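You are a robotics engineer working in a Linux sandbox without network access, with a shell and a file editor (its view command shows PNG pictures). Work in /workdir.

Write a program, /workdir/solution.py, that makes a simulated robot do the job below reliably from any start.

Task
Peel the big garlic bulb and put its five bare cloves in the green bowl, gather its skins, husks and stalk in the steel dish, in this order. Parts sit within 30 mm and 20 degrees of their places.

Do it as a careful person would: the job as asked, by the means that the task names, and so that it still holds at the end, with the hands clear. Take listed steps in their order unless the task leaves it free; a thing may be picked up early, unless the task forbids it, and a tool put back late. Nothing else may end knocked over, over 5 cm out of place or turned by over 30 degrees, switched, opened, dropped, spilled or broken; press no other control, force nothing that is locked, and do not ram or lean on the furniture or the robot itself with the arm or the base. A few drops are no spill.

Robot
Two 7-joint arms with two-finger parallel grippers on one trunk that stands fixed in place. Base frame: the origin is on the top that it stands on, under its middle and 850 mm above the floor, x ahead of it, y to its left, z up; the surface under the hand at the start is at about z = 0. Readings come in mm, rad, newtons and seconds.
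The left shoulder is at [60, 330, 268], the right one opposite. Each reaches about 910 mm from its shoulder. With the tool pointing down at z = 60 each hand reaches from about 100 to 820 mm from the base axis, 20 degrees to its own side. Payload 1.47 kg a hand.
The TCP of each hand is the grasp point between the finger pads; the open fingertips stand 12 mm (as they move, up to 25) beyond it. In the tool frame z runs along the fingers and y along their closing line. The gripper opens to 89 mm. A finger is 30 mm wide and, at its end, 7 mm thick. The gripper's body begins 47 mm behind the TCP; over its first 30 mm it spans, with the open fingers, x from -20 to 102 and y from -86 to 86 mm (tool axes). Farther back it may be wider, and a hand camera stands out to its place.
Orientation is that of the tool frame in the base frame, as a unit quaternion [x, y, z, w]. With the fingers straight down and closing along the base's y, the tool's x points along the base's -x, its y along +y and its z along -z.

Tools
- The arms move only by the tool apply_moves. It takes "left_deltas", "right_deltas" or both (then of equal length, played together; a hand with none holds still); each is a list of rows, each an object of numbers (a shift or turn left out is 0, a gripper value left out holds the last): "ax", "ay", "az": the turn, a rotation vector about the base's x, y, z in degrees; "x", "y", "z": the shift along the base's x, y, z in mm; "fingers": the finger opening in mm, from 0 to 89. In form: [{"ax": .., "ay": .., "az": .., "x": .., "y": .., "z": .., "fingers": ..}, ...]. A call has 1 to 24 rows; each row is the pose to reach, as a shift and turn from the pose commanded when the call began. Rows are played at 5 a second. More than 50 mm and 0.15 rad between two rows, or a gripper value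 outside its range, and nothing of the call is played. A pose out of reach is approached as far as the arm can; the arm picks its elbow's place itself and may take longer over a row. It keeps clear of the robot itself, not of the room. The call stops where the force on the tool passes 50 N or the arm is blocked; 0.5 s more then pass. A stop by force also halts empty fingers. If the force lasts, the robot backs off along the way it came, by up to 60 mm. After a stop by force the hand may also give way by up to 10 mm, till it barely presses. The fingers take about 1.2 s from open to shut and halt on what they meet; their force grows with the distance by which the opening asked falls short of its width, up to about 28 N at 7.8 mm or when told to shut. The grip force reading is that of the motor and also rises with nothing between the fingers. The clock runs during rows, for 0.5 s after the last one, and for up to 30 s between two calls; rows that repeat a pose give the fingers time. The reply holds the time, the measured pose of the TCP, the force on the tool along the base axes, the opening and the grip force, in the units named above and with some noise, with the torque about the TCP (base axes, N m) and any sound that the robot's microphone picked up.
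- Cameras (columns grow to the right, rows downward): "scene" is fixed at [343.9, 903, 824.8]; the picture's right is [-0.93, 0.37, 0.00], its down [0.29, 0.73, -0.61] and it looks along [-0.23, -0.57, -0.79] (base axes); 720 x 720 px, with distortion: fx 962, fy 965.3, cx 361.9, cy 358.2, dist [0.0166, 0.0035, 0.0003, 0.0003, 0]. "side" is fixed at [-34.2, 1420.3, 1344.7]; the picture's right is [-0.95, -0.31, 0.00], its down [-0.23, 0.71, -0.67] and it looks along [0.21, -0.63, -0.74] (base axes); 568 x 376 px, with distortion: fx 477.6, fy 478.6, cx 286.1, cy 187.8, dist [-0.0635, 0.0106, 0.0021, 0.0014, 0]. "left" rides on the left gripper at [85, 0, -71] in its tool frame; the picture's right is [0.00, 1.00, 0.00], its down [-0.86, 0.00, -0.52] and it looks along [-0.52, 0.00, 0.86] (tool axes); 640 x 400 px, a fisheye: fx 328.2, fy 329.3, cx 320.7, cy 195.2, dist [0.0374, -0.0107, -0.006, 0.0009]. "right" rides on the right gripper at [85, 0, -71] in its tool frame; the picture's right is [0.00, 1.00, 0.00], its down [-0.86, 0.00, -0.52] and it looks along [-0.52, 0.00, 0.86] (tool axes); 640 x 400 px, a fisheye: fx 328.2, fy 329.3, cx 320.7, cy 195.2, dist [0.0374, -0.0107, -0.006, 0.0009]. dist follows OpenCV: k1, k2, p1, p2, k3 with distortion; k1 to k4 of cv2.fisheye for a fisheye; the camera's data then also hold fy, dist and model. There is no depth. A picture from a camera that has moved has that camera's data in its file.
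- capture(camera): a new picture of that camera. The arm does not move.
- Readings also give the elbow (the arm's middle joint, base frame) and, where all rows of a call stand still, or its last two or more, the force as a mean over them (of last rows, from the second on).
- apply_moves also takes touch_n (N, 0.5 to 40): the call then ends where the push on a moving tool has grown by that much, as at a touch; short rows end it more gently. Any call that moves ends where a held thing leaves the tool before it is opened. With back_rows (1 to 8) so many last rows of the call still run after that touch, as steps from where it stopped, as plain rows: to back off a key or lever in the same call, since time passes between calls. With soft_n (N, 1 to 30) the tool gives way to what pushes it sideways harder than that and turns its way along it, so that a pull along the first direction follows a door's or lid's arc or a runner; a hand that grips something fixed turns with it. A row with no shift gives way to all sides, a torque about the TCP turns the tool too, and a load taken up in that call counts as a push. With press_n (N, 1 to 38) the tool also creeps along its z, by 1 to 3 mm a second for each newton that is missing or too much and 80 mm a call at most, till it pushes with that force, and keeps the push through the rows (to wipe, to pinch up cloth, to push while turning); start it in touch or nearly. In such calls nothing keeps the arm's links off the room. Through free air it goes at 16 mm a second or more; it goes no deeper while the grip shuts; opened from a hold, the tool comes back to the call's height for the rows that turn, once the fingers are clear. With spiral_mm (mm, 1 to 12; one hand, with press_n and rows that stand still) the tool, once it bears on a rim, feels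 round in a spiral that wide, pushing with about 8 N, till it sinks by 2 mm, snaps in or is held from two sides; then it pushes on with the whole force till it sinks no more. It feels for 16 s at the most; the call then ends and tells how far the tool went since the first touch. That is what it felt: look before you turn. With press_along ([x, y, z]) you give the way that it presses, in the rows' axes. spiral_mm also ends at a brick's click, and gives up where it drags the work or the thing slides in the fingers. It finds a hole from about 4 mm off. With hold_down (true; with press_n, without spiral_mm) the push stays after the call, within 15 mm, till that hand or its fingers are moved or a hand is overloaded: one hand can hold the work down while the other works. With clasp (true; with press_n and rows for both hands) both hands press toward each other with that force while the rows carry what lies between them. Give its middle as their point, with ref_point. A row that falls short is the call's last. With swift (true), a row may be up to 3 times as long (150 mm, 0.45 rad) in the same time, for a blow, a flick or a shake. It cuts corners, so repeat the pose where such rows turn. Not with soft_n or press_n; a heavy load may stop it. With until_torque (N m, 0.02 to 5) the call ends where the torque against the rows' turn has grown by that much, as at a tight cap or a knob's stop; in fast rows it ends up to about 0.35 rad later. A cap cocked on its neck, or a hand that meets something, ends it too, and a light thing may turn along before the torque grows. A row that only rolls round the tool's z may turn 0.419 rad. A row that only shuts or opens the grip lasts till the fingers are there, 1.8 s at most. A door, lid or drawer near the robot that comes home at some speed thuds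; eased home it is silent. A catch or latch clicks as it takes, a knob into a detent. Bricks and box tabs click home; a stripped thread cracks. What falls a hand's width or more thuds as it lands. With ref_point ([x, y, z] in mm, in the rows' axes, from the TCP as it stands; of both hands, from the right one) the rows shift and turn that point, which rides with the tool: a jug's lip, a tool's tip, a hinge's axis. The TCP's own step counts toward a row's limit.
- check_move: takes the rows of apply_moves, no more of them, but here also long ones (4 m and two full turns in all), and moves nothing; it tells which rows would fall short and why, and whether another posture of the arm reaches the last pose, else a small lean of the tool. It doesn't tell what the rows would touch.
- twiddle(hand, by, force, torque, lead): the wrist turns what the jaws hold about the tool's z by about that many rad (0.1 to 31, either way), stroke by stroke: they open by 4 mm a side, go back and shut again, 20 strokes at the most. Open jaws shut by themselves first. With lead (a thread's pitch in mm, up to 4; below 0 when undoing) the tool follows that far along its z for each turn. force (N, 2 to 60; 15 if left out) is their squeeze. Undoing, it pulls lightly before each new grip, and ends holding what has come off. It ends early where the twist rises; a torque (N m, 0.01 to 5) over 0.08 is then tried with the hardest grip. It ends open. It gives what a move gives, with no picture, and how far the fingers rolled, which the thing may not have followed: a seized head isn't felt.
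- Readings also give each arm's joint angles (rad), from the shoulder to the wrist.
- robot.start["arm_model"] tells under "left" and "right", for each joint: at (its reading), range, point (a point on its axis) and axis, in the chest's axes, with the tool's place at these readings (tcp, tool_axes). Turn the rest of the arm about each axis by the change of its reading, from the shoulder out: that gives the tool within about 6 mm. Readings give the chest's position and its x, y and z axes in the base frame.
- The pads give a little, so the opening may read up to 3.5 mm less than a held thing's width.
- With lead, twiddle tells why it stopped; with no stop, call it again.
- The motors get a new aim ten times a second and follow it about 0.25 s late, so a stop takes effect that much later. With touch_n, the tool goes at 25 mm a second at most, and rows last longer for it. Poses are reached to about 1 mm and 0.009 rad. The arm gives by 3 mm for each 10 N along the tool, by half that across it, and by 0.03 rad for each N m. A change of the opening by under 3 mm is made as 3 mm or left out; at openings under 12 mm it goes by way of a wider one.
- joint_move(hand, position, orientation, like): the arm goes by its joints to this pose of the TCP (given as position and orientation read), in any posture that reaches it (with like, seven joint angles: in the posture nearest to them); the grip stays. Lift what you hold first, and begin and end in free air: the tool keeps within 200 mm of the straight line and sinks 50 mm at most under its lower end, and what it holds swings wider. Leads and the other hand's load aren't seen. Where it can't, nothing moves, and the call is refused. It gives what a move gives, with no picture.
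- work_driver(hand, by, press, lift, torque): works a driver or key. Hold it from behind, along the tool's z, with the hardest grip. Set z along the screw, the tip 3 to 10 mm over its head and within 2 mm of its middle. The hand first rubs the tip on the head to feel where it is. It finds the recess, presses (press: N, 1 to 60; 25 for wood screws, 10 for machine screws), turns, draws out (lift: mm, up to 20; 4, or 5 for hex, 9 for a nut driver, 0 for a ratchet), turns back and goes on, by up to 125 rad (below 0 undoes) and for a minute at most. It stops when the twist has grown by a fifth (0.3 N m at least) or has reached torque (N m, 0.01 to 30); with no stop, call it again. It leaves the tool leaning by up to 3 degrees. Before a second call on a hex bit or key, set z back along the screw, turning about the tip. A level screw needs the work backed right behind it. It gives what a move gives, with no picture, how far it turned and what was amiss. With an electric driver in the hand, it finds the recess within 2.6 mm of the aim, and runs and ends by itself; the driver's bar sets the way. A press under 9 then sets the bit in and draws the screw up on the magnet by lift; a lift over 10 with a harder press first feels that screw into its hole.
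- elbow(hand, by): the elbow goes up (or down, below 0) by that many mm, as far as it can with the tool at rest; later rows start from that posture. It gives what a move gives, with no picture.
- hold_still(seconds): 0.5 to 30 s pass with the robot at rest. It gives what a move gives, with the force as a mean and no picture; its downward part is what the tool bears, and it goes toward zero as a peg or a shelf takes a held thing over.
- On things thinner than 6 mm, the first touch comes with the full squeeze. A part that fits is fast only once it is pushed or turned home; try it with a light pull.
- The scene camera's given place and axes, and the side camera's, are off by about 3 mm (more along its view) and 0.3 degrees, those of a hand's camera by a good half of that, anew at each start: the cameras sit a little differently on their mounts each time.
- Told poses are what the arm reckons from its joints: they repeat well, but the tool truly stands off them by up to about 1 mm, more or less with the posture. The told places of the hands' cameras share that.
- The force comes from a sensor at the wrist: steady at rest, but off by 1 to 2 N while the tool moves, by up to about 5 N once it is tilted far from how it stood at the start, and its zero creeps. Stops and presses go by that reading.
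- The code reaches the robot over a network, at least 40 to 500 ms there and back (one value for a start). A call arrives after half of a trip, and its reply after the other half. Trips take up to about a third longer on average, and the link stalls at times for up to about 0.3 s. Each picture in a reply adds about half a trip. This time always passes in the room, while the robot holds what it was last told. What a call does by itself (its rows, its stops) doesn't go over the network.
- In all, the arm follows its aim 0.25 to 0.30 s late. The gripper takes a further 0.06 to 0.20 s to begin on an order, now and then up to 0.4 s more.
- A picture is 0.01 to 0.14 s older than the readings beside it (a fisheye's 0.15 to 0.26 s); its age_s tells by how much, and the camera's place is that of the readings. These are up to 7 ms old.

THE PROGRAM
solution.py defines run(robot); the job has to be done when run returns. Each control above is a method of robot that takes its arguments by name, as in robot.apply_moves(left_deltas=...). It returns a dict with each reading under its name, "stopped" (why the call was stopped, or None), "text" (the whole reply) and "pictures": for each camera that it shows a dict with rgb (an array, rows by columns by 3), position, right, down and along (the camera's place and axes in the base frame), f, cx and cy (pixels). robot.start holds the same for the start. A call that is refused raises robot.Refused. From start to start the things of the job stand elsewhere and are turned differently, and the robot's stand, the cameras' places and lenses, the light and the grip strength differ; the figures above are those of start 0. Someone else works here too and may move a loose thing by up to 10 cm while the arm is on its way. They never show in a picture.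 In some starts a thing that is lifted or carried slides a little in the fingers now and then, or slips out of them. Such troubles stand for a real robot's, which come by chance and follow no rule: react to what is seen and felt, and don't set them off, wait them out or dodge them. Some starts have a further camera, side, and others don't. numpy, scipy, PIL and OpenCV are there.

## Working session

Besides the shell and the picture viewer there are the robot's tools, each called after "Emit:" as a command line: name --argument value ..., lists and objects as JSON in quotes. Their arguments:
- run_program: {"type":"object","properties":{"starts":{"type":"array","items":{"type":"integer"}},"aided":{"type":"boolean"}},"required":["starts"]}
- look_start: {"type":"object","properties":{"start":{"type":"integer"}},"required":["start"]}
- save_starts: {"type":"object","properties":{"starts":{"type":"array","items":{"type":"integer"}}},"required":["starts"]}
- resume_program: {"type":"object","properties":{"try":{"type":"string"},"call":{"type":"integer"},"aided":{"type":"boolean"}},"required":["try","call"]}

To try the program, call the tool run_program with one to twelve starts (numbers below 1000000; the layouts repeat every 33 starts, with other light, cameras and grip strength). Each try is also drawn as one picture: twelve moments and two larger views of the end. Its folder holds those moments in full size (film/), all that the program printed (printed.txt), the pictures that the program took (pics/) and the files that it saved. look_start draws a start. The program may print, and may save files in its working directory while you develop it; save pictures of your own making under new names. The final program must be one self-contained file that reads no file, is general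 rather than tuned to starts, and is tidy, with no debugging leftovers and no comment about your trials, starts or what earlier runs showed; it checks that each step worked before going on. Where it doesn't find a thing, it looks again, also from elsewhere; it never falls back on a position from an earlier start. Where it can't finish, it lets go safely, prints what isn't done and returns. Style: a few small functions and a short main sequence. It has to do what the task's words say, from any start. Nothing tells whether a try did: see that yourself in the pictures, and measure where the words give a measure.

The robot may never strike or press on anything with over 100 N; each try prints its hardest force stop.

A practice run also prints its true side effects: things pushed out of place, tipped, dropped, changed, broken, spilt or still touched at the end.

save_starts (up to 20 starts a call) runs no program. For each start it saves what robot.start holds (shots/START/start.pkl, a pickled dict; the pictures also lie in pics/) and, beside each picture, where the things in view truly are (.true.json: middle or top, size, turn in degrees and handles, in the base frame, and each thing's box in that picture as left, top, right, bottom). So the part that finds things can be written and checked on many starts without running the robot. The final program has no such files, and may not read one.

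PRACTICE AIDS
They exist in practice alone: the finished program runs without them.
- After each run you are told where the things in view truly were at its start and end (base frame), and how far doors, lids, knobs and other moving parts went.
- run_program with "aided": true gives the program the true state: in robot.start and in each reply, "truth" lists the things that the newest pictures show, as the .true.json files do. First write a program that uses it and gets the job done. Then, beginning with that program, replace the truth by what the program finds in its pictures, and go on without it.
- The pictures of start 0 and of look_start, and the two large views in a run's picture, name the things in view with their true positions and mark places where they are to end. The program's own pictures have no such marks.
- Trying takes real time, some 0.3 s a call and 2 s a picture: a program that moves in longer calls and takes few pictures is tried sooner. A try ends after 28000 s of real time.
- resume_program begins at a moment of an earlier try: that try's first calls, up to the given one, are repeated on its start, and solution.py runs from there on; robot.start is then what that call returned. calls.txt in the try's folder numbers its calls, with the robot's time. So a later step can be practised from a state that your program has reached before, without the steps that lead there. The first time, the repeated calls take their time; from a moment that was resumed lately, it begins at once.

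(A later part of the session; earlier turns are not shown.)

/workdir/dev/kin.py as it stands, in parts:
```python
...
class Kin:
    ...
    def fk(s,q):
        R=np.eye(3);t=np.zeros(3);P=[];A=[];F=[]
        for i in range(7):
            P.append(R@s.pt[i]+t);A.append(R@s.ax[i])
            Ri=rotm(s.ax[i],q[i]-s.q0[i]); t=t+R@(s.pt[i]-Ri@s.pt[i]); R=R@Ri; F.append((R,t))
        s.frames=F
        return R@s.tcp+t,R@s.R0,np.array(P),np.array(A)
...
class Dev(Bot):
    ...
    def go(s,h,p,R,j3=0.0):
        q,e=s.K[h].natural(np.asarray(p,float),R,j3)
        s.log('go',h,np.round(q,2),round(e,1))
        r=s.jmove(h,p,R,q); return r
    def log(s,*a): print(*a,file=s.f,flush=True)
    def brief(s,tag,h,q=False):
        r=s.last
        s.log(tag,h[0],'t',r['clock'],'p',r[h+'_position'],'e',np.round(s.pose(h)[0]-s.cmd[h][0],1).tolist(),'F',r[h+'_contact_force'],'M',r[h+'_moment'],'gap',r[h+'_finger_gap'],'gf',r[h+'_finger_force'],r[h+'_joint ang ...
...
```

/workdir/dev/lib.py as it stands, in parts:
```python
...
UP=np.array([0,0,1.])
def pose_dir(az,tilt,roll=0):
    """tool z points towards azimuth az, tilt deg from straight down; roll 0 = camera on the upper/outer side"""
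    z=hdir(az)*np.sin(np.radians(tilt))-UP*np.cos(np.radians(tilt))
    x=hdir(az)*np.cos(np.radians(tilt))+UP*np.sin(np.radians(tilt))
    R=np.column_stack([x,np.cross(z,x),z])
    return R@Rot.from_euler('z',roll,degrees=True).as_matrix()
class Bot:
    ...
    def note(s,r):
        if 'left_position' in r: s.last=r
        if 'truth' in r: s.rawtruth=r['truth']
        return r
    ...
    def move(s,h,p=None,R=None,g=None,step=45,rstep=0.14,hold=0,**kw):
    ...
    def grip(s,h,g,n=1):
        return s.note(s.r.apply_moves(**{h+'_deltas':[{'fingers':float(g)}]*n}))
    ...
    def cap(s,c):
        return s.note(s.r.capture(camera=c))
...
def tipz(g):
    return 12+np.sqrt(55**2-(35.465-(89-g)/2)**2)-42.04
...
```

Emit:
resume_program --try "runs/009_start9" --call 12 --aided true

```text
start 9: the program ran to its end; ended at 45 s after 16 calls; force stops 0; side effects: big garlic is still touched; big skin is still touched; picture: runs/015_start9/film.png
truly, at the start (base frame, mm): bowl middle [217.0, -211.0, 34.0], turned -115.0 degrees; steel dish middle [254.0, 211.0, 30.0], turned 60.0 degrees; purple garlic husk middle [239.0, -25.0, 38.0], turned -78.0 degrees; purple garlic husk middle [245.0, -8.0, 38.0], turned -78.0 degrees; purple garlic husk middle [233.0, 6.0, 38.0], turned -78.0 degrees; purple garlic husk middle [212.0, -2.0, 38.0], turned -78.0 degrees; purple garlic husk middle [217.0, -27.0, 38.0], turned -78.0 degrees; big garlic skin middle [232.0, -27.0, 32.0], turned -78.0 degrees; big garlic skin middle [226.0, 4.0, 32.0], turned -78.0 degrees; big garlic stalk middle [229.0, -11.0, 52.0], turned -78.0 degrees; little garlic board middle [229.0, -11.0, 4.0], turned -78.0 degrees
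truly, at the end (base frame, mm): bowl middle [217.0, -211.0, 34.0], turned -115.0 degrees; big garlic clove middle [218.0, -26.0, 26.0], turned -78.0 degrees; steel dish middle [254.0, 211.0, 30.0], turned 60.0 degrees; purple garlic husk middle [240.0, -25.0, 38.0], turned -78.0 degrees; purple garlic husk middle [246.0, -9.0, 37.0], turned -83.0 degrees; purple garlic husk middle [233.0, 5.0, 38.0], turned -78.0 degrees; purple garlic husk middle [212.0, -2.0, 38.0], turned -78.0 degrees; purple garlic husk middle [218.0, -27.0, 38.0], turned -78.0 degrees; big garlic skin middle [317.0, -53.0, 44.0], turned -78.0 degrees; big garlic skin middle [226.0, 4.0, 32.0], turned -78.0 degrees; big garlic stalk middle [230.0, -11.0, 52.0], turned -78.0 degrees; little garlic board middle [229.0, -11.0, 4.0], turned -78.0 degrees
```

```bash
cd /workdir; D=$(ls -d runs/* | tail -1); tail -32 $D/log.txt
```

```text
 r F[0.0, 0.5, 1.4] M[0.04, 0.08, -0.03] l F[-0.2, -0.7, 0.2] M[-0.06, -0.02, -0.03] 19.5  
 r F[-0.1, 0.8, 1.3] M[0.0, 0.06, -0.02] l F[0.8, -1.2, -0.2] M[-0.1, -0.07, -0.04] 19.5  
 r F[-0.4, 1.2, 1.0] M[-0.01, 0.04, -0.01] l F[0.7, -0.9, -0.1] M[-0.11, -0.08, -0.07] 19.5  
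 r F[-1.6, 1.1, -0.3] M[0.01, 0.04, -0.04] l F[1.8, -0.6, -0.3] M[-0.1, -0.09, -0.08] 19.5  
 r F[-2.1, 1.0, -1.4] M[0.03, 0.0, -0.04] l F[1.7, -1.1, 0.7] M[-0.04, -0.21, -0.03] 19.5  
 r F[-2.3, 0.8, -1.4] M[0.05, -0.01, -0.06] l F[2.1, -0.8, 0.7] M[-0.05, -0.2, -0.04] 19.5  
 r F[-2.7, 1.2, -1.7] M[0.01, -0.0, -0.03] l F[2.6, -1.2, 0.7] M[-0.04, -0.28, -0.02] 19.5  
 r F[-2.7, 1.1, -1.9] M[0.02, -0.0, -0.04] l F[2.7, -1.3, 1.1] M[-0.03, -0.24, -0.01] 19.5  
 r F[-2.4, 0.8, -1.2] M[0.05, 0.01, -0.06] l F[3.0, -1.3, 0.9] M[-0.02, -0.07, 0.0] 19.5 ['pop, pop'] 
    hu 239,-26,38 y-78 t0 | hu 245,-9,38 y-78 t1 | hu 233,5,38 y-78 t1 | hu 212,-3,38 y-78 t1 | hu 217,-28,38 y-78 t1 | sk 233,-29,34 y-78 t1 | sk 226,3,32 y-78 t1 | st 229,-12,52 y-78 t1
out r t 39.7 p [241.7, -64.4, 65.4] e [0.1, -1.0, -0.5] F [0.7, 1.0, -1.4] M [-0.02, 0.13, 0.06] gap 19.5 gf 27.4   ['snap']
    hu 239,-25,38 y-78 t0 | hu 246,-9,37 y-83 t0 | hu 233,6,38 y-78 t0 | hu 212,-2,38 y-78 t0 | hu 218,-27,38 y-78 t0 | sk 235,-41,33 y-78 t1 | sk 226,4,32 y-78 t0 | st 230,-11,52 y-78 t0
out r t 41.8 p [244.2, -76.0, 65.0] e [0.1, -0.9, -0.9] F [0.8, 1.1, -1.5] M [-0.04, 0.13, 0.06] gap 19.5 gf 28.3   
    hu 240,-25,38 y-78 t0 | hu 246,-9,37 y-83 t0 | hu 233,6,38 y-78 t0 | hu 212,-2,38 y-78 t0 | hu 218,-27,38 y-78 t0 | sk 238,-53,33 y-78 t1 | sk 226,4,32 y-78 t0 | st 230,-11,52 y-78 t0
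out r t 44.2 p [323.9, -75.9, 76.3] e [-0.2, -0.8, -0.6] F [0.7, 0.7, -1.3] M [0.0, 0.11, 0.05] gap 19.5 gf 27.4   
    cl 218,-26,26 y-78 t0 | hu 240,-25,38 y-78 t0 | hu 246,-9,37 y-83 t0 | hu 233,5,38 y-78 t0 | hu 212,-2,38 y-78 t0 | hu 218,-27,38 y-78 t0 | sk 317,-53,44 y-78 t1 | sk 226,4,32 y-78 t0 | st 230,-11,52 y-78 t0
```

```bash
cd /workdir; cat > dev/cfg.py <<'E'
def Rz(d): return Rot.from_euler('z',d,degrees=True).as_matrix()
class Cfg:
    """left holds, right pulls"""
    def __init__(s,b,W=(360,0,45),tilt=30,c=270,tip=79):
        s.b=b; t=np.radians(tilt); s.n=np.array([0,np.sin(t),np.cos(t)]); s.u=np.array([0,-np.cos(t),np.sin(t)]); s.v=np.cross(s.n,s.u)
        s.o=np.array(W,float)-s.n*26; s.c=c; s.tip=tip; s.Rg=pose_dir(c,0)
        s.F=np.column_stack([s.u,s.v,s.n])
    def holder(s,th): return s.o+s.n*(s.tip+24.6), s.F@Rz(-th)@s.Rg
    def puller(s,r,z,e=30,g=15,lat=0):
        e=np.radians(e); zt=-(s.u*np.cos(e)+s.n*np.sin(e)); x=s.u*np.sin(e)-s.n*np.cos(e)
        return s.o+s.u*r+s.n*z+s.v*lat-zt*tipz(g), np.column_stack([x,np.cross(zt,x),zt])
    def index(s,th):
        b=s.b; p,R=s.holder(th); p0,R0=b.cmd['left']; q=b.last['left_joint angles']
        d=(Rot.from_matrix(R0.T@R).as_rotvec())[2]
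        sg=b.K['left'].fk(q)[3][6]@R[:,2]
        if abs(q[6]+sg*d)>3.0: d-=np.sign(d)*2*np.pi
        n=max(1,int(np.ceil(abs(d)/0.3)))
        rows=[dict(zip(('x','y','z','ax','ay','az'),map(float,np.r_[(p-p0)*i/n,np.degrees(R0[:,2]*d*i/n)]))) for i in range(1,n+1)]
        b.note(b.r.apply_moves(left_deltas=rows)); b.cmd['left']=(p,Rot.from_rotvec(R0[:,2]*d).as_matrix()@R0)
        b.move('left',p,R,hold=1); b.brief('index %d'%th,'left',1)
    def zero(s):
        r=s.b.note(s.b.r.hold_still(seconds=0.6)); s.F0={k:(r[k+'_contact_force'],r[k+'_moment']) for k in('left','right')}
    def pull(s,path,stop=True):
        b=s.b;B=s.F.T
        for p,R in path:
            r=b.move('right',p,R,step=5,hold=2); t=''
            for k in('right','left'): t+=' %s F%s M%s'%(k[0],np.round(B@(r[k+'_contact_force']-np.array(s.F0[k][0])),1).tolist(),np.round(B@(r[k+'_moment']-np.array(s.F0[k][1])),2).tolist())
            snd=[v for k,v in r.items() if 'sound' in k or 'heard' in k]
            b.log(t,r['right_finger_gap'],snd or '',r['stopped'] or '')
            if stop and(snd or r['stopped']): break
    def st(s):
        out=[]
        for x in s.b.rawtruth:
            if 'garlic' in x['name'] and 'board' not in x['name']:
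                d=s.F.T@(np.array(x['centre'])-s.o); out.append('%s r%.0f a%.0f z%.0f t%d'%(x['name'].split()[-1][:2],np.hypot(*d[:2]),np.degrees(np.arctan2(d[1],d[0])),d[2],x['tilt']))
        s.b.log('    '+' | '.join(out))
E
cat > dev/e9.py <<'E'
def run(robot):
    b=Dev(robot); G=np.array([229.3,-11,0.]); yaw=-78.3; C=Cfg(b)
    b.go('right',[360,-260,260],pose_dir(90,30,180))
    R=Rz(yaw)@C.Rg; P=G+UP*(C.tip+24.6)
    b.go('left',P+UP*80,R); b.brief('above','left',1)
    b.move('left',P+UP*40,R,g=30); b.move('left',P,R,step=15,hold=1); b.grip('left',0); b.brief('grip','left',1)
    b.move('left',P+UP*40,R,step=15)
    p,R=C.holder(0); b.move('left',p+UP*30,R,step=25); b.move('left',p,R,step=15,hold=1); b.brief('work','left',1)
    b.move('right',*C.puller(70,75),g=30); b.brief('pre','right',1); b.cap('right'); C.st()
    for th in(72,144,216,288,0):
        C.index(th); b.cap('right')
    C.zero()
    b.move('right',*C.puller(23,47),step=10,hold=1); b.brief('at','right',1); b.cap('right')
    b.grip('right',0); b.brief('grip','right'); b.cap('right'); C.st()
E
cat dev/lib.py dev/kin.py dev/cfg.py dev/e9.py > solution.py
```

```text
(no output)
```

Emit:
run_program --starts '[9]' --aided true

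```text
start 9: the program ran to its end; ended at 46 s after 30 calls; force stops 0; side effects: big garlic is still touched; big skin is still touched; picture: runs/016_start9/film.png
truly, at the start (base frame, mm): bowl middle [217.0, -211.0, 34.0], turned -115.0 degrees; steel dish middle [254.0, 211.0, 30.0], turned 60.0 degrees; purple garlic husk middle [239.0, -25.0, 38.0], turned -78.0 degrees; purple garlic husk middle [245.0, -8.0, 38.0], turned -78.0 degrees; purple garlic husk middle [233.0, 6.0, 38.0], turned -78.0 degrees; purple garlic husk middle [212.0, -2.0, 38.0], turned -78.0 degrees; purple garlic husk middle [217.0, -27.0, 38.0], turned -78.0 degrees; big garlic skin middle [232.0, -27.0, 32.0], turned -78.0 degrees; big garlic skin middle [226.0, 4.0, 32.0], turned -78.0 degrees; big garlic stalk middle [229.0, -11.0, 52.0], turned -78.0 degrees; little garlic board middle [229.0, -11.0, 4.0], turned -78.0 degrees
truly, at the end (base frame, mm): bowl middle [217.0, -211.0, 34.0], turned -115.0 degrees; steel dish middle [254.0, 211.0, 30.0], turned 60.0 degrees; purple garlic husk middle [366.0, -8.0, 63.0], turned -90.0 degrees; purple garlic husk middle [376.0, 5.0, 56.0], turned -90.0 degrees; purple garlic husk middle [367.0, 19.0, 48.0], turned -90.0 degrees; purple garlic husk middle [345.0, 17.0, 49.0], turned -90.0 degrees; purple garlic husk middle [345.0, -5.0, 62.0], turned -90.0 degrees; big garlic skin middle [359.0, -11.0, 57.0], turned -91.0 degrees; big garlic skin middle [360.0, 16.0, 42.0], turned -90.0 degrees; big garlic stalk middle [360.0, 13.0, 68.0], turned -90.0 degrees; little garlic board middle [229.0, -11.0, 4.0], turned -78.0 degrees
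```

```bash
cd /workdir; D=$(ls -d runs/* | tail -1); cat $D/log.txt; tail -1 $D/calls.txt; python3 dev/mont.py $(ls $D/pics/*right.png | grep -v 000_ ) -p 360,10,62 -m 60 -s 400 -c 4
```

```text
go right [-0.14 -0.58 -0.    2.53  0.54  1.31  1.25] 0.0
go left [ 1.11 -0.24  0.    2.43  0.    0.95 -1.83] 0.0
above l t 6.9 p [229.1, -11.4, 183.1] e [0.0, 0.0, 0.0] F [0.1, 0.5, 0.2] M [-0.07, 0.02, -0.01] gap 88.8 gf 0.0 [1.079, -0.241, 0.031, 2.428, 0.009, 0.956, -1.833]  
grip l t 11.6 p [229.3, -10.6, 104.0] e [0.0, 0.4, 0.4] F [0.2, 0.1, 0.9] M [-0.01, 0.02, 0.0] gap 10.1 gf 28.0 [1.068, -0.093, 0.04, 2.541, 0.005, 0.689, -1.831]  
work l t 16.3 p [360.2, 39.2, 112.5] e [0.2, 0.4, 0.3] F [0.5, 0.3, -0.1] M [0.0, 0.07, -0.04] gap 10.1 gf 27.9 [1.805, -0.26, -1.147, 2.658, 0.606, 0.321, -3.056]  
pre r t 18.3 p [359.7, -48.4, 144.0] e [-0.3, 0.2, -0.0] F [0.7, 0.9, -1.5] M [0.0, 0.08, 0.04] gap 30.0 gf 0.0 [0.152, -0.225, 0.468, 2.608, 0.967, 0.644, 1.421]  
    hu r18 a23 z38 t30 | hu r17 a89 z39 t30 | hu r17 a156 z39 t30 | hu r20 a-130 z38 t30 | hu r20 a-49 z38 t30 | sk r15 a0 z32 t30 | sk r16 a180 z33 t30 | st r0 a0 z52 t30
index 72 l t 24.0 p [360.3, 38.9, 112.3] e [0.3, 0.1, 0.1] F [0.0, 0.1, -0.1] M [0.03, 0.0, 0.0] gap 10.1 gf 27.9 [1.248, -0.115, -0.576, 2.616, 0.911, 0.445, 1.744]  
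index 144 l t 27.5 p [360.3, 39.2, 113.0] e [0.3, 0.4, 0.8] F [-0.1, 0.0, -0.3] M [0.04, -0.02, 0.0] gap 10.1 gf 28.1 [1.286, -0.124, -0.613, 2.621, 0.881, 0.435, 0.52]  
index 216 l t 30.8 p [360.8, 38.8, 112.0] e [0.8, 0.0, -0.2] F [0.3, 0.0, -0.3] M [0.03, 0.04, -0.03] gap 10.1 gf 28.0 [1.436, -0.136, -0.761, 2.625, 0.855, 0.412, -0.719]  
index 288 l t 34.1 p [360.1, 39.0, 112.5] e [0.1, 0.2, 0.3] F [0.4, 0.3, -0.2] M [0.0, 0.06, -0.04] gap 10.1 gf 27.9 [1.607, -0.176, -0.934, 2.637, 0.794, 0.38, -1.936]  
index 0 l t 39.8 p [360.1, 38.8, 112.8] e [0.1, 0.0, 0.6] F [0.2, 0.4, -0.2] M [-0.01, 0.03, -0.02] gap 10.1 gf 28.1 [1.114, -0.108, -0.438, 2.615, 0.935, 0.454, 2.986]  
at r t 43.7 p [360.0, -22.0, 96.1] e [0.0, -0.1, -0.2] F [0.7, 0.8, -1.5] M [0.0, 0.09, 0.03] gap 30.0 gf 0.2 [0.202, -0.016, 0.524, 2.571, 1.089, 0.442, 1.321]  
grip r t 45.6 p [360.2, -22.3, 96.2] e [0.2, -0.4, -0.1] F [1.2, 0.8, -1.5] M [0.0, 0.08, 0.04] gap 19.1 gf 27.4   ['pop']
    hu r17 a21 z38 t30 | hu r16 a86 z38 t30 | hu r17 a155 z38 t30 | hu r20 a-130 z38 t30 | hu r20 a-49 z38 t30 | sk r16 a-4 z31 t30 | sk r15 a180 z31 t30 | st r0 a0 z52 t30
30 45.9 s capture
```

View /workdir/out/m.png

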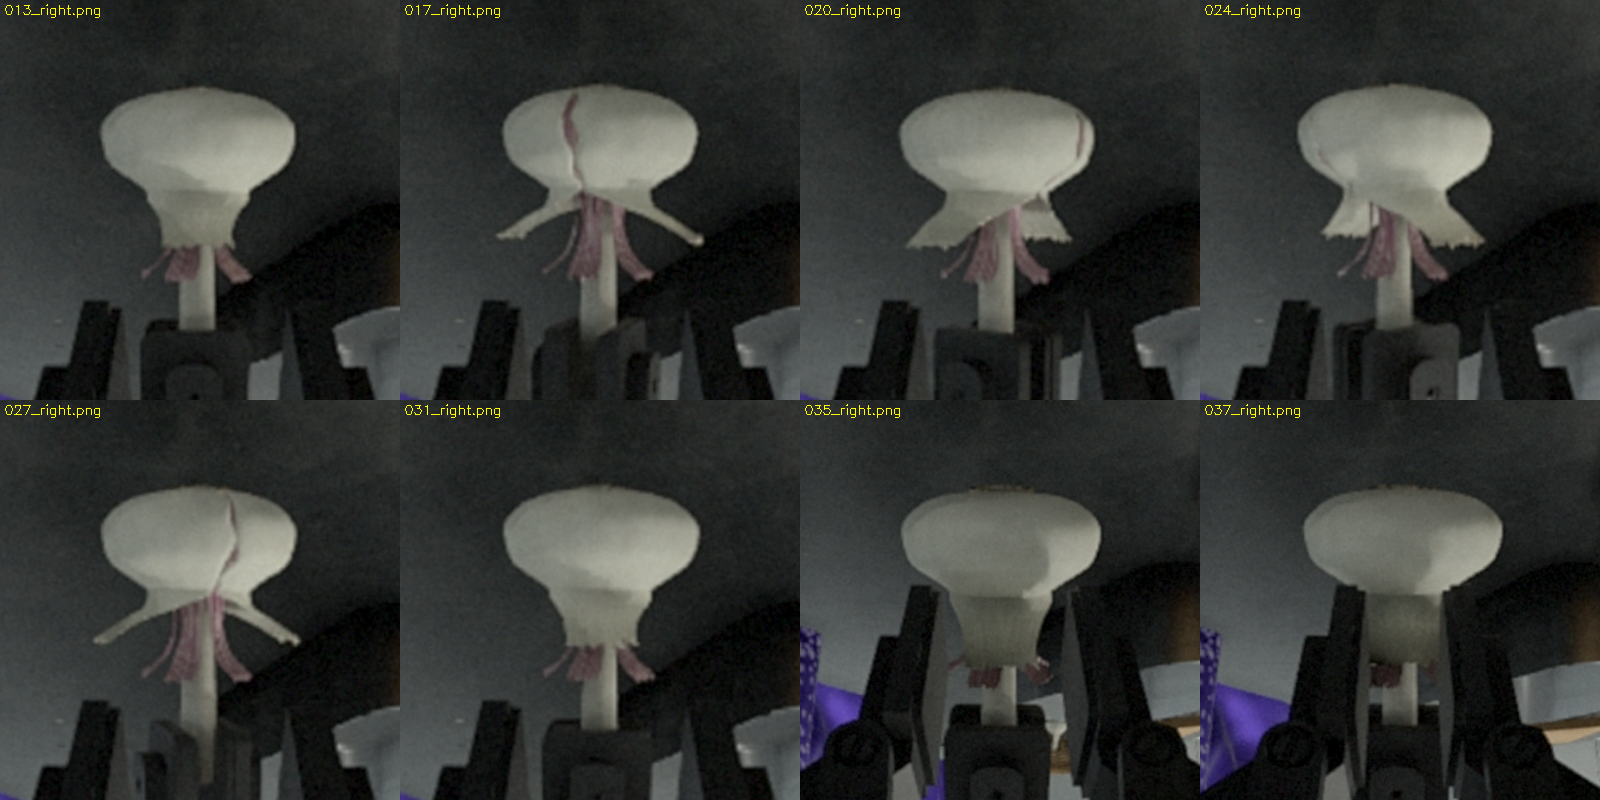

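```bash
cd /workdir; ls; ls dev; cat dev/lib.py dev/kin.py dev/cfg.py dev/e9.py
```

```text
dev
out
pics
runs
shots
solution.py
start0
cfg.py
e1.py
e2.py
e3.py
e4.py
e5.py
e6.py
e7.py
e8.py
e9.py
kin.py
lib.py
ls_starts.py
mont.py
t1.py
t2.py
t3.py
tab.py
import numpy as np, cv2, json, time, os
from scipy.spatial.transform import Rotation as Rot

def unit(v):
    v=np.asarray(v,float); return v/np.linalg.norm(v)
def frame(z,y):
    z=unit(z); y=np.asarray(y,float); y=unit(y-z*(y@z)); return np.column_stack([np.cross(y,z),y,z])
def hdir(deg): return np.array([np.cos(np.radians(deg)),np.sin(np.radians(deg)),0.])
UP=np.array([0,0,1.])
def pose_dir(az,tilt,roll=0):
    """tool z points towards azimuth az, tilt deg from straight down; roll 0 = camera on the upper/outer side"""
    z=hdir(az)*np.sin(np.radians(tilt))-UP*np.cos(np.radians(tilt))
    x=hdir(az)*np.cos(np.radians(tilt))+UP*np.sin(np.radians(tilt))
    R=np.column_stack([x,np.cross(z,x),z])
    return R@Rot.from_euler('z',roll,degrees=True).as_matrix()
class Bot:
    def __init__(s,robot):
        s.r=robot; s.last=robot.start; s.cmd={}; s.truth={}
        s.note(robot.start)
        for h in('left','right'): s.cmd[h]=s.pose(h)
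    def note(s,r):
        if 'left_position' in r: s.last=r
        if 'truth' in r: s.rawtruth=r['truth']
        return r
    def pose(s,h):
        return np.array(s.last[h+'_position'],float),Rot.from_quat(s.last[h+'_orientation']).as_matrix()
    def brief(s,tag,h):
        r=s.last
        print(tag,h,'t',r['clock'],'p',r[h+'_position'],'F',r[h+'_contact_force'],'M',r[h+'_moment'],'gap',r[h+'_finger_gap'],'gf',r[h+'_finger_force'],'q',r[h+'_joint angles'],'stop',r['stopped'],flush=True)
    def move(s,h,p=None,R=None,g=None,step=45,rstep=0.14,hold=0,**kw):
        p0,R0=s.cmd[h]
        p=p0 if p is None else np.asarray(p,float); R=R0 if R is None else R
        while True:
            p0,R0=s.cmd[h]
            d=p-p0; w=Rot.from_matrix(R@R0.T).as_rotvec()
            n=max(1,int(np.ceil(max(np.linalg.norm(d)/step,np.linalg.norm(w)/rstep))))
            m=min(n,24-hold); rows=[]
            for i in range(1,m+1):
                a=i/n; row=dict(zip(('x','y','z','ax','ay','az'),map(float,np.r_[d*a,np.degrees(w)*a])))
                if g is not None: row['fingers']=float(g)
                rows.append(row)
            rows+=[rows[-1]]*hold
            r=s.note(s.r.apply_moves(**{h+'_deltas':rows},**kw))
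            s.cmd[h]=s.pose(h) if r['stopped'] else (p0+d*m/n,Rot.from_rotvec(w*m/n).as_matrix()@R0)
            if m==n or r['stopped']: return r
    def grip(s,h,g,n=1):
        return s.note(s.r.apply_moves(**{h+'_deltas':[{'fingers':float(g)}]*n}))
    def jmove(s,h,p,R,like=None):
        kw={} if like is None else {'like':[float(x) for x in like]}
        r=s.note(s.r.joint_move(hand=h,position=[float(x) for x in p],orientation=[float(x) for x in Rot.from_matrix(R).as_quat()],**kw))
        s.cmd[h]=s.pose(h); return r
    def cap(s,c):
        return s.note(s.r.capture(camera=c))
    def show_truth(s,key='garlic'):
        t=s.rawtruth
        t=t['things'] if isinstance(t,dict) and 'things' in t else t
        for x in t:
            if key in x['name']: print('   ',{k:v for k,v in x.items() if k!='box'})
def tipz(g):
    return 12+np.sqrt(55**2-(35.465-(89-g)/2)**2)-42.04
def st(b,keys=('garlic',)):
    out=[]
    for x in b.rawtruth:
        if any(k in x['name'] for k in keys): out.append('%s %s y%d t%d'%(x['name'].split()[-1],[int(v) for v in x['centre']],x['yaw'],x['tilt']))
    print('    '+' | '.join(out))
def rotm(a,t):
    K=np.array([[0,-a[2],a[1]],[a[2],0,-a[0]],[-a[1],a[0],0]])
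    return np.eye(3)+np.sin(t)*K+(1-np.cos(t))*K@K
class Kin:
    def __init__(s,start,hand):
        m=start['arm_model'][hand]; c=np.array(start['chest position'],float)
        s.hand=hand; s.q0=np.array(m['at']); s.lim=np.array(m['range']); s.pt=np.array(m['point'])+c
        s.ax=np.array([unit(a) for a in m['axis']]); s.tcp=np.array(m['tcp'])+c; s.R0=Rot.from_matrix(np.array(m['tool_axes']).T).as_matrix()
    def fk(s,q):
        R=np.eye(3);t=np.zeros(3);P=[];A=[];F=[]
        for i in range(7):
            P.append(R@s.pt[i]+t);A.append(R@s.ax[i])
            Ri=rotm(s.ax[i],q[i]-s.q0[i]); t=t+R@(s.pt[i]-Ri@s.pt[i]); R=R@Ri; F.append((R,t))
        s.frames=F
        return R@s.tcp+t,R@s.R0,np.array(P),np.array(A)
    def ik(s,p,R,q,it=60,j3=0.0,w3=1.0):
        q=np.array(q,float)
        for _ in range(it):
            p1,R1,P,A=s.fk(q)
            e=np.r_[(p-p1)/300,Rot.from_matrix(R@R1.T).as_rotvec()]
            J=np.vstack([np.cross(A,p1-P).T/300,A.T])
            Ji=J.T@np.linalg.inv(J@J.T+1e-4*np.eye(6))
            g=np.zeros(7); g[2]=w3*(j3-q[2])
            m=0.35; g+=3*(np.maximum(s.lim[:,0]+m-q,0)-np.maximum(q-s.lim[:,1]+m,0))
            dq=Ji@e+0.5*(np.eye(7)-Ji@J)@g
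            dq*=min(1,0.4/np.abs(dq).max()); q=np.clip(q+dq,s.lim[:,0],s.lim[:,1])
            if np.abs(dq).max()<2e-4:break
        p1,R1,P,A=s.fk(q)
        return q,np.linalg.norm(p-p1)+300*Rot.from_matrix(R@R1.T).magnitude()
    def natural(s,p,R,j3=0.0):
        d=p-s.pt[0]; sg=s.ax[0][2]; best=None
        for q7 in(0,2,-2):
            q,e=s.ik(p,R,[sg*np.arctan2(d[1],d[0]),-0.1,0,2.2,0,1.1,q7],j3=j3)
            c=e*10+np.abs(q[[2,4]]).sum()
            if best is None or c<best[0]:best=(c,q,e)
        return best[1],best[2]
class Dev(Bot):
    def __init__(s,robot,start=None):
        super().__init__(robot)
        import pickle
        st0=robot.start if 'arm_model' in robot.start else pickle.load(open('/workdir/shots/9/start.pkl','rb'))
        s.K={h:Kin(st0,h) for h in('left','right')}
        s.f=open('log.txt','w')
    def go(s,h,p,R,j3=0.0):
        q,e=s.K[h].natural(np.asarray(p,float),R,j3)
        s.log('go',h,np.round(q,2),round(e,1))
        r=s.jmove(h,p,R,q); return r
    def log(s,*a): print(*a,file=s.f,flush=True)
    def brief(s,tag,h,q=False):
        r=s.last
        s.log(tag,h[0],'t',r['clock'],'p',r[h+'_position'],'e',np.round(s.pose(h)[0]-s.cmd[h][0],1).tolist(),'F',r[h+'_contact_force'],'M',r[h+'_moment'],'gap',r[h+'_finger_gap'],'gf',r[h+'_finger_force'],r[h+'_joint angles'] if q else '',r['stopped'] or '', [v for k,v in r.items() if 'sound' in k or 'heard' in k] or '')
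    def st(s,keys=('garlic',)):
        out=[]
        for x in s.rawtruth:
            if any(k in x['name'] for k in keys) and 'board' not in x['name']: out.append('%s %d,%d,%d y%d t%d'%(x['name'].split()[-1][:2],*x['centre'],x['yaw'],x['tilt']))
        s.log('    '+' | '.join(out))
def pulltest(b,h,d,n,step=1.5,keys=('garlic',),rot=None,go_on=False):
    o='left' if h=='right' else 'right'
    P,R=b.cmd[h]; F0={k:np.array(b.last[k+'_contact_force']) for k in(h,o)}; M0={k:np.array(b.last[k+'_moment']) for k in(h,o)}
    for i in range(n):
        if rot is None: r=b.move(h,P+unit(d)*step*(i+1),R,step=step,hold=2)
        else:
            Q=Rot.from_rotvec(unit(rot[1])*np.radians(step*(i+1))).as_matrix(); r=b.move(h,rot[0]+Q@(P-rot[0]),Q@R,step=5,hold=2)
        s=''
        for k in(h,o): s+=' %s F%s M%s g%s'%(k[0],np.round(r[k+'_contact_force']-F0[k],1).tolist(),np.round(r[k+'_moment']-M0[k],2).tolist(),r[k+'_finger_gap'])
        snd=[v for k,v in r.items() if 'sound' in k or 'heard' in k]
        b.log(round(step*(i+1),1),s,snd,r['stopped'] or '')
        if go_on: b.cap(h); b.st(keys)
        elif snd or r['stopped']: break
    b.cap(h); b.st(keys)
def ptest(b,h,path,a,F0=None):
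    """path: list of (p,R); logs force in radial/tangential/up axes"""
    o='left' if h=='right' else 'right'
    B=np.array([hdir(a),hdir(a+90),UP])
    for p,R in path:
        r=b.move(h,p,R,step=5,hold=2)
        s=''
        for k in(h,o): s+=' %s F%s M%s'%(k[0],np.round(B@(r[k+'_contact_force']-np.array(F0[k][0])),1).tolist(),np.round(B@(r[k+'_moment']-np.array(F0[k][1])),2).tolist())
        snd=[v for k,v in r.items() if 'sound' in k or 'heard' in k]
        b.log(s,r[h+'_finger_gap'],snd or '',r['stopped'] or '')
        if snd or r['stopped']: break
F9={'right':([0.75,0.85,-1.4],[-0.01,0.13,0.06]),'left':([-0.2,0.3,0.2],[-0.02,-0.02,0.01])}
def Rz(d): return Rot.from_euler('z',d,degrees=True).as_matrix()
class Cfg:
    """left holds, right pulls"""
    def __init__(s,b,W=(360,0,45),tilt=30,c=270,tip=79):
        s.b=b; t=np.radians(tilt); s.n=np.array([0,np.sin(t),np.cos(t)]); s.u=np.array([0,-np.cos(t),np.sin(t)]); s.v=np.cross(s.n,s.u)
        s.o=np.array(W,float)-s.n*26; s.c=c; s.tip=tip; s.Rg=pose_dir(c,0)
        s.F=np.column_stack([s.u,s.v,s.n])
    def holder(s,th): return s.o+s.n*(s.tip+24.6), s.F@Rz(-th)@s.Rg
    def puller(s,r,z,e=30,g=15,lat=0):
        e=np.radians(e); zt=-(s.u*np.cos(e)+s.n*np.sin(e)); x=s.u*np.sin(e)-s.n*np.cos(e)
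        return s.o+s.u*r+s.n*z+s.v*lat-zt*tipz(g), np.column_stack([x,np.cross(zt,x),zt])
    def index(s,th):
        b=s.b; p,R=s.holder(th); p0,R0=b.cmd['left']; q=b.last['left_joint angles']
        d=(Rot.from_matrix(R0.T@R).as_rotvec())[2]
        sg=b.K['left'].fk(q)[3][6]@R[:,2]
        if abs(q[6]+sg*d)>3.0: d-=np.sign(d)*2*np.pi
        n=max(1,int(np.ceil(abs(d)/0.3)))
        rows=[dict(zip(('x','y','z','ax','ay','az'),map(float,np.r_[(p-p0)*i/n,np.degrees(R0[:,2]*d*i/n)]))) for i in range(1,n+1)]
        b.note(b.r.apply_moves(left_deltas=rows)); b.cmd['left']=(p,Rot.from_rotvec(R0[:,2]*d).as_matrix()@R0)
        b.move('left',p,R,hold=1); b.brief('index %d'%th,'left',1)
    def zero(s):
        r=s.b.note(s.b.r.hold_still(seconds=0.6)); s.F0={k:(r[k+'_contact_force'],r[k+'_moment']) for k in('left','right')}
    def pull(s,path,stop=True):
        b=s.b;B=s.F.T
        for p,R in path:
            r=b.move('right',p,R,step=5,hold=2); t=''
            for k in('right','left'): t+=' %s F%s M%s'%(k[0],np.round(B@(r[k+'_contact_force']-np.array(s.F0[k][0])),1).tolist(),np.round(B@(r[k+'_moment']-np.array(s.F0[k][1])),2).tolist())
            snd=[v for k,v in r.items() if 'sound' in k or 'heard' in k]
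            b.log(t,r['right_finger_gap'],snd or '',r['stopped'] or '')
            if stop and(snd or r['stopped']): break
    def st(s):
        out=[]
        for x in s.b.rawtruth:
            if 'garlic' in x['name'] and 'board' not in x['name']:
                d=s.F.T@(np.array(x['centre'])-s.o); out.append('%s r%.0f a%.0f z%.0f t%d'%(x['name'].split()[-1][:2],np.hypot(*d[:2]),np.degrees(np.arctan2(d[1],d[0])),d[2],x['tilt']))
        s.b.log('    '+' | '.join(out))
def run(robot):
    b=Dev(robot); G=np.array([229.3,-11,0.]); yaw=-78.3; C=Cfg(b)
    b.go('right',[360,-260,260],pose_dir(90,30,180))
    R=Rz(yaw)@C.Rg; P=G+UP*(C.tip+24.6)
    b.go('left',P+UP*80,R); b.brief('above','left',1)
    b.move('left',P+UP*40,R,g=30); b.move('left',P,R,step=15,hold=1); b.grip('left',0); b.brief('grip','left',1)
    b.move('left',P+UP*40,R,step=15)
    p,R=C.holder(0); b.move('left',p+UP*30,R,step=25); b.move('left',p,R,step=15,hold=1); b.brief('work','left',1)
    b.move('right',*C.puller(70,75),g=30); b.brief('pre','right',1); b.cap('right'); C.st()
    for th in(72,144,216,288,0):
        C.index(th); b.cap('right')
    C.zero()
    b.move('right',*C.puller(23,47),step=10,hold=1); b.brief('at','right',1); b.cap('right')
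    b.grip('right',0); b.brief('grip','right'); b.cap('right'); C.st()
```

```bash
cd /workdir; cat dev/mont.py; ls runs; cat runs/016_start9/calls.txt | cut -c1-200; cat runs/016_start9/log.txt | cut -c1-260 | tail -40
```

```text
import sys,json,numpy as np,cv2
from PIL import Image,ImageDraw
def load(f):
    c=json.load(open(f[:-4]+'.json')); c['rgb']=np.array(Image.open(f).convert('RGB')); return c
def project(c,P):
    P=np.atleast_2d(P).astype(float)-np.array(c['position'])
    x,y,z=P@np.array(c['right']),P@np.array(c['down']),P@np.array(c['along'])
    d=c['dist']
    if c['model']=='fisheye':
        r=np.hypot(x,y)+1e-9; t=np.arctan2(r,z); td=t*(1+d[0]*t**2+d[1]*t**4+d[2]*t**6+d[3]*t**8); u,v=x/r*td,y/r*td
    else:
        a,b=x/z,y/z; r2=a*a+b*b; k=1+d[0]*r2+d[1]*r2**2+d[4]*r2**3
        u=a*k+2*d[2]*a*b+d[3]*(r2+2*a*a); v=b*k+d[2]*(r2+2*b*b)+2*d[3]*a*b
    return np.c_[u*c['f']+c['cx'],v*c['fy']+c['cy']]
def gam(a,g=0.75): return (255*(a/255.)**g).astype(np.uint8)
def montage(ims,out,cols=3,labels=None):
    w=max(i.shape[1] for i in ims);h=max(i.shape[0] for i in ims)
    W=np.zeros((h*((len(ims)+cols-1)//cols),w*cols,3),np.uint8)
    for k,im in enumerate(ims):
        im=np.ascontiguousarray(im).copy()
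        if labels: cv2.putText(im,str(labels[k]),(4,14),0,0.45,(255,255,0),1)
        W[h*(k//cols):h*(k//cols)+im.shape[0],w*(k%cols):w*(k%cols)+im.shape[1]]=im
    Image.fromarray(W).save(out)
def crop(c,P,mm=55,size=480):
    uv=project(c,P)[0]; s=mm*c['f']/np.linalg.norm(np.array(P)-c['position'])
    k=size/(2*s); M=np.array([[k,0,size/2-k*uv[0]],[0,k,size/2-k*uv[1]]])
    return cv2.warpAffine(c['rgb'],M,(size,size),flags=cv2.INTER_CUBIC),M
def rays(c,uv):
    uv=np.atleast_2d(uv).astype(float); K=np.array([[c['f'],0,c['cx']],[0,c['fy'],c['cy']],[0,0,1]])
    if c['model']=='fisheye':
        x=(uv[:,0]-c['cx'])/c['f']; y=(uv[:,1]-c['cy'])/c['fy']; td=np.hypot(x,y)+1e-12; t=td.copy(); d=c['dist']
        for _ in range(10): t=td/(1+d[0]*t**2+d[1]*t**4+d[2]*t**6+d[3]*t**8)
        v=np.c_[np.sin(t)*x/td,np.sin(t)*y/td,np.cos(t)]
    else:
        n=cv2.undistortPoints(uv[:,None],K,np.array(c['dist']))[:,0]; v=np.c_[n,np.ones(len(n))]
    v=v@np.array([c['right'],c['down'],c['along']]); return v/np.linalg.norm(v,axis=1)[:,None]
def tri(obs):
    A=np.zeros((3,3));b=np.zeros(3);L=[]
    for c,uv in obs:
        d=rays(c,uv)[0];M=np.eye(3)-np.outer(d,d);A+=M;b+=M@c['position'];L.append((M,np.array(c['position'])))
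    P=np.linalg.solve(A,b); return P,[round(float(np.linalg.norm(M@(P-o))),2) for M,o in L]
if __name__=='__main__':
    import argparse
    a=argparse.ArgumentParser(); a.add_argument('f',nargs='+'); a.add_argument('-p'); a.add_argument('-m',type=float,default=55); a.add_argument('-s',type=int,default=480); a.add_argument('-c',type=int,default=3); a.add_argument('-o',default='out/m.png'); a.add_argument('-z',type=float,default=1)
    a=a.parse_args(); ims=[]
    for f in a.f:
        if a.p: ims.append(gam(crop(load(f),[float(x) for x in a.p.split(',')],a.m,a.s)[0]))
        else: ims.append(gam(cv2.resize(np.array(Image.open(f).convert('RGB')),None,fx=a.z,fy=a.z,interpolation=cv2.INTER_AREA if a.z<1 else cv2.INTER_CUBIC)))
    montage(ims,a.o,a.c,[f.split('/')[-1] for f in a.f])
004_start9
005_start9
006_start9
007_start24
008_start9
009_start9
010_start9
011_start9
012_start9
013_start9
014_start9
015_start9
016_start9
1 5.2 s joint_move
2 6.9 s joint_move
3 8.5 s apply_moves
4 10.0 s apply_moves
5 11.6 s apply_moves
6 13.0 s apply_moves
7 14.9 s apply_moves
8 16.3 s apply_moves
9 18.3 s apply_moves
10 18.5 s capture
11 22.8 s apply_moves
12 24.0 s apply_moves
13 24.2 s capture
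14 26.4 s apply_moves
15 27.5 s apply_moves
16 27.8 s capture
17 29.7 s apply_moves
18 30.8 s apply_moves
19 31.1 s capture
20 33.0 s apply_moves
21 34.1 s apply_moves
22 34.4 s capture
23 38.7 s apply_moves
24 39.8 s apply_moves
25 40.1 s capture
26 41.5 s hold_still
27 43.7 s apply_moves
28 44.0 s capture
29 45.6 s apply_moves
30 45.9 s capture
go right [-0.14 -0.58 -0.    2.53  0.54  1.31  1.25] 0.0
go left [ 1.11 -0.24  0.    2.43  0.    0.95 -1.83] 0.0
above l t 6.9 p [229.1, -11.4, 183.1] e [0.0, 0.0, 0.0] F [0.1, 0.5, 0.2] M [-0.07, 0.02, -0.01] gap 88.8 gf 0.0 [1.079, -0.241, 0.031, 2.428, 0.009, 0.956, -1.833]  
grip l t 11.6 p [229.3, -10.6, 104.0] e [0.0, 0.4, 0.4] F [0.2, 0.1, 0.9] M [-0.01, 0.02, 0.0] gap 10.1 gf 28.0 [1.068, -0.093, 0.04, 2.541, 0.005, 0.689, -1.831]  
work l t 16.3 p [360.2, 39.2, 112.5] e [0.2, 0.4, 0.3] F [0.5, 0.3, -0.1] M [0.0, 0.07, -0.04] gap 10.1 gf 27.9 [1.805, -0.26, -1.147, 2.658, 0.606, 0.321, -3.056]  
pre r t 18.3 p [359.7, -48.4, 144.0] e [-0.3, 0.2, -0.0] F [0.7, 0.9, -1.5] M [0.0, 0.08, 0.04] gap 30.0 gf 0.0 [0.152, -0.225, 0.468, 2.608, 0.967, 0.644, 1.421]  
    hu r18 a23 z38 t30 | hu r17 a89 z39 t30 | hu r17 a156 z39 t30 | hu r20 a-130 z38 t30 | hu r20 a-49 z38 t30 | sk r15 a0 z32 t30 | sk r16 a180 z33 t30 | st r0 a0 z52 t30
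index 72 l t 24.0 p [360.3, 38.9, 112.3] e [0.3, 0.1, 0.1] F [0.0, 0.1, -0.1] M [0.03, 0.0, 0.0] gap 10.1 gf 27.9 [1.248, -0.115, -0.576, 2.616, 0.911, 0.445, 1.744]  
index 144 l t 27.5 p [360.3, 39.2, 113.0] e [0.3, 0.4, 0.8] F [-0.1, 0.0, -0.3] M [0.04, -0.02, 0.0] gap 10.1 gf 28.1 [1.286, -0.124, -0.613, 2.621, 0.881, 0.435, 0.52]  
index 216 l t 30.8 p [360.8, 38.8, 112.0] e [0.8, 0.0, -0.2] F [0.3, 0.0, -0.3] M [0.03, 0.04, -0.03] gap 10.1 gf 28.0 [1.436, -0.136, -0.761, 2.625, 0.855, 0.412, -0.719]  
index 288 l t 34.1 p [360.1, 39.0, 112.5] e [0.1, 0.2, 0.3] F [0.4, 0.3, -0.2] M [0.0, 0.06, -0.04] gap 10.1 gf 27.9 [1.607, -0.176, -0.934, 2.637, 0.794, 0.38, -1.936]  
index 0 l t 39.8 p [360.1, 38.8, 112.8] e [0.1, 0.0, 0.6] F [0.2, 0.4, -0.2] M [-0.01, 0.03, -0.02] gap 10.1 gf 28.1 [1.114, -0.108, -0.438, 2.615, 0.935, 0.454, 2.986]  
at r t 43.7 p [360.0, -22.0, 96.1] e [0.0, -0.1, -0.2] F [0.7, 0.8, -1.5] M [0.0, 0.09, 0.03] gap 30.0 gf 0.2 [0.202, -0.016, 0.524, 2.571, 1.089, 0.442, 1.321]  
grip r t 45.6 p [360.2, -22.3, 96.2] e [0.2, -0.4, -0.1] F [1.2, 0.8, -1.5] M [0.0, 0.08, 0.04] gap 19.1 gf 27.4   ['pop']
    hu r17 a21 z38 t30 | hu r16 a86 z38 t30 | hu r17 a155 z38 t30 | hu r20 a-130 z38 t30 | hu r20 a-49 z38 t30 | sk r16 a-4 z31 t30 | sk r15 a180 z31 t30 | st r0 a0 z52 t30
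```

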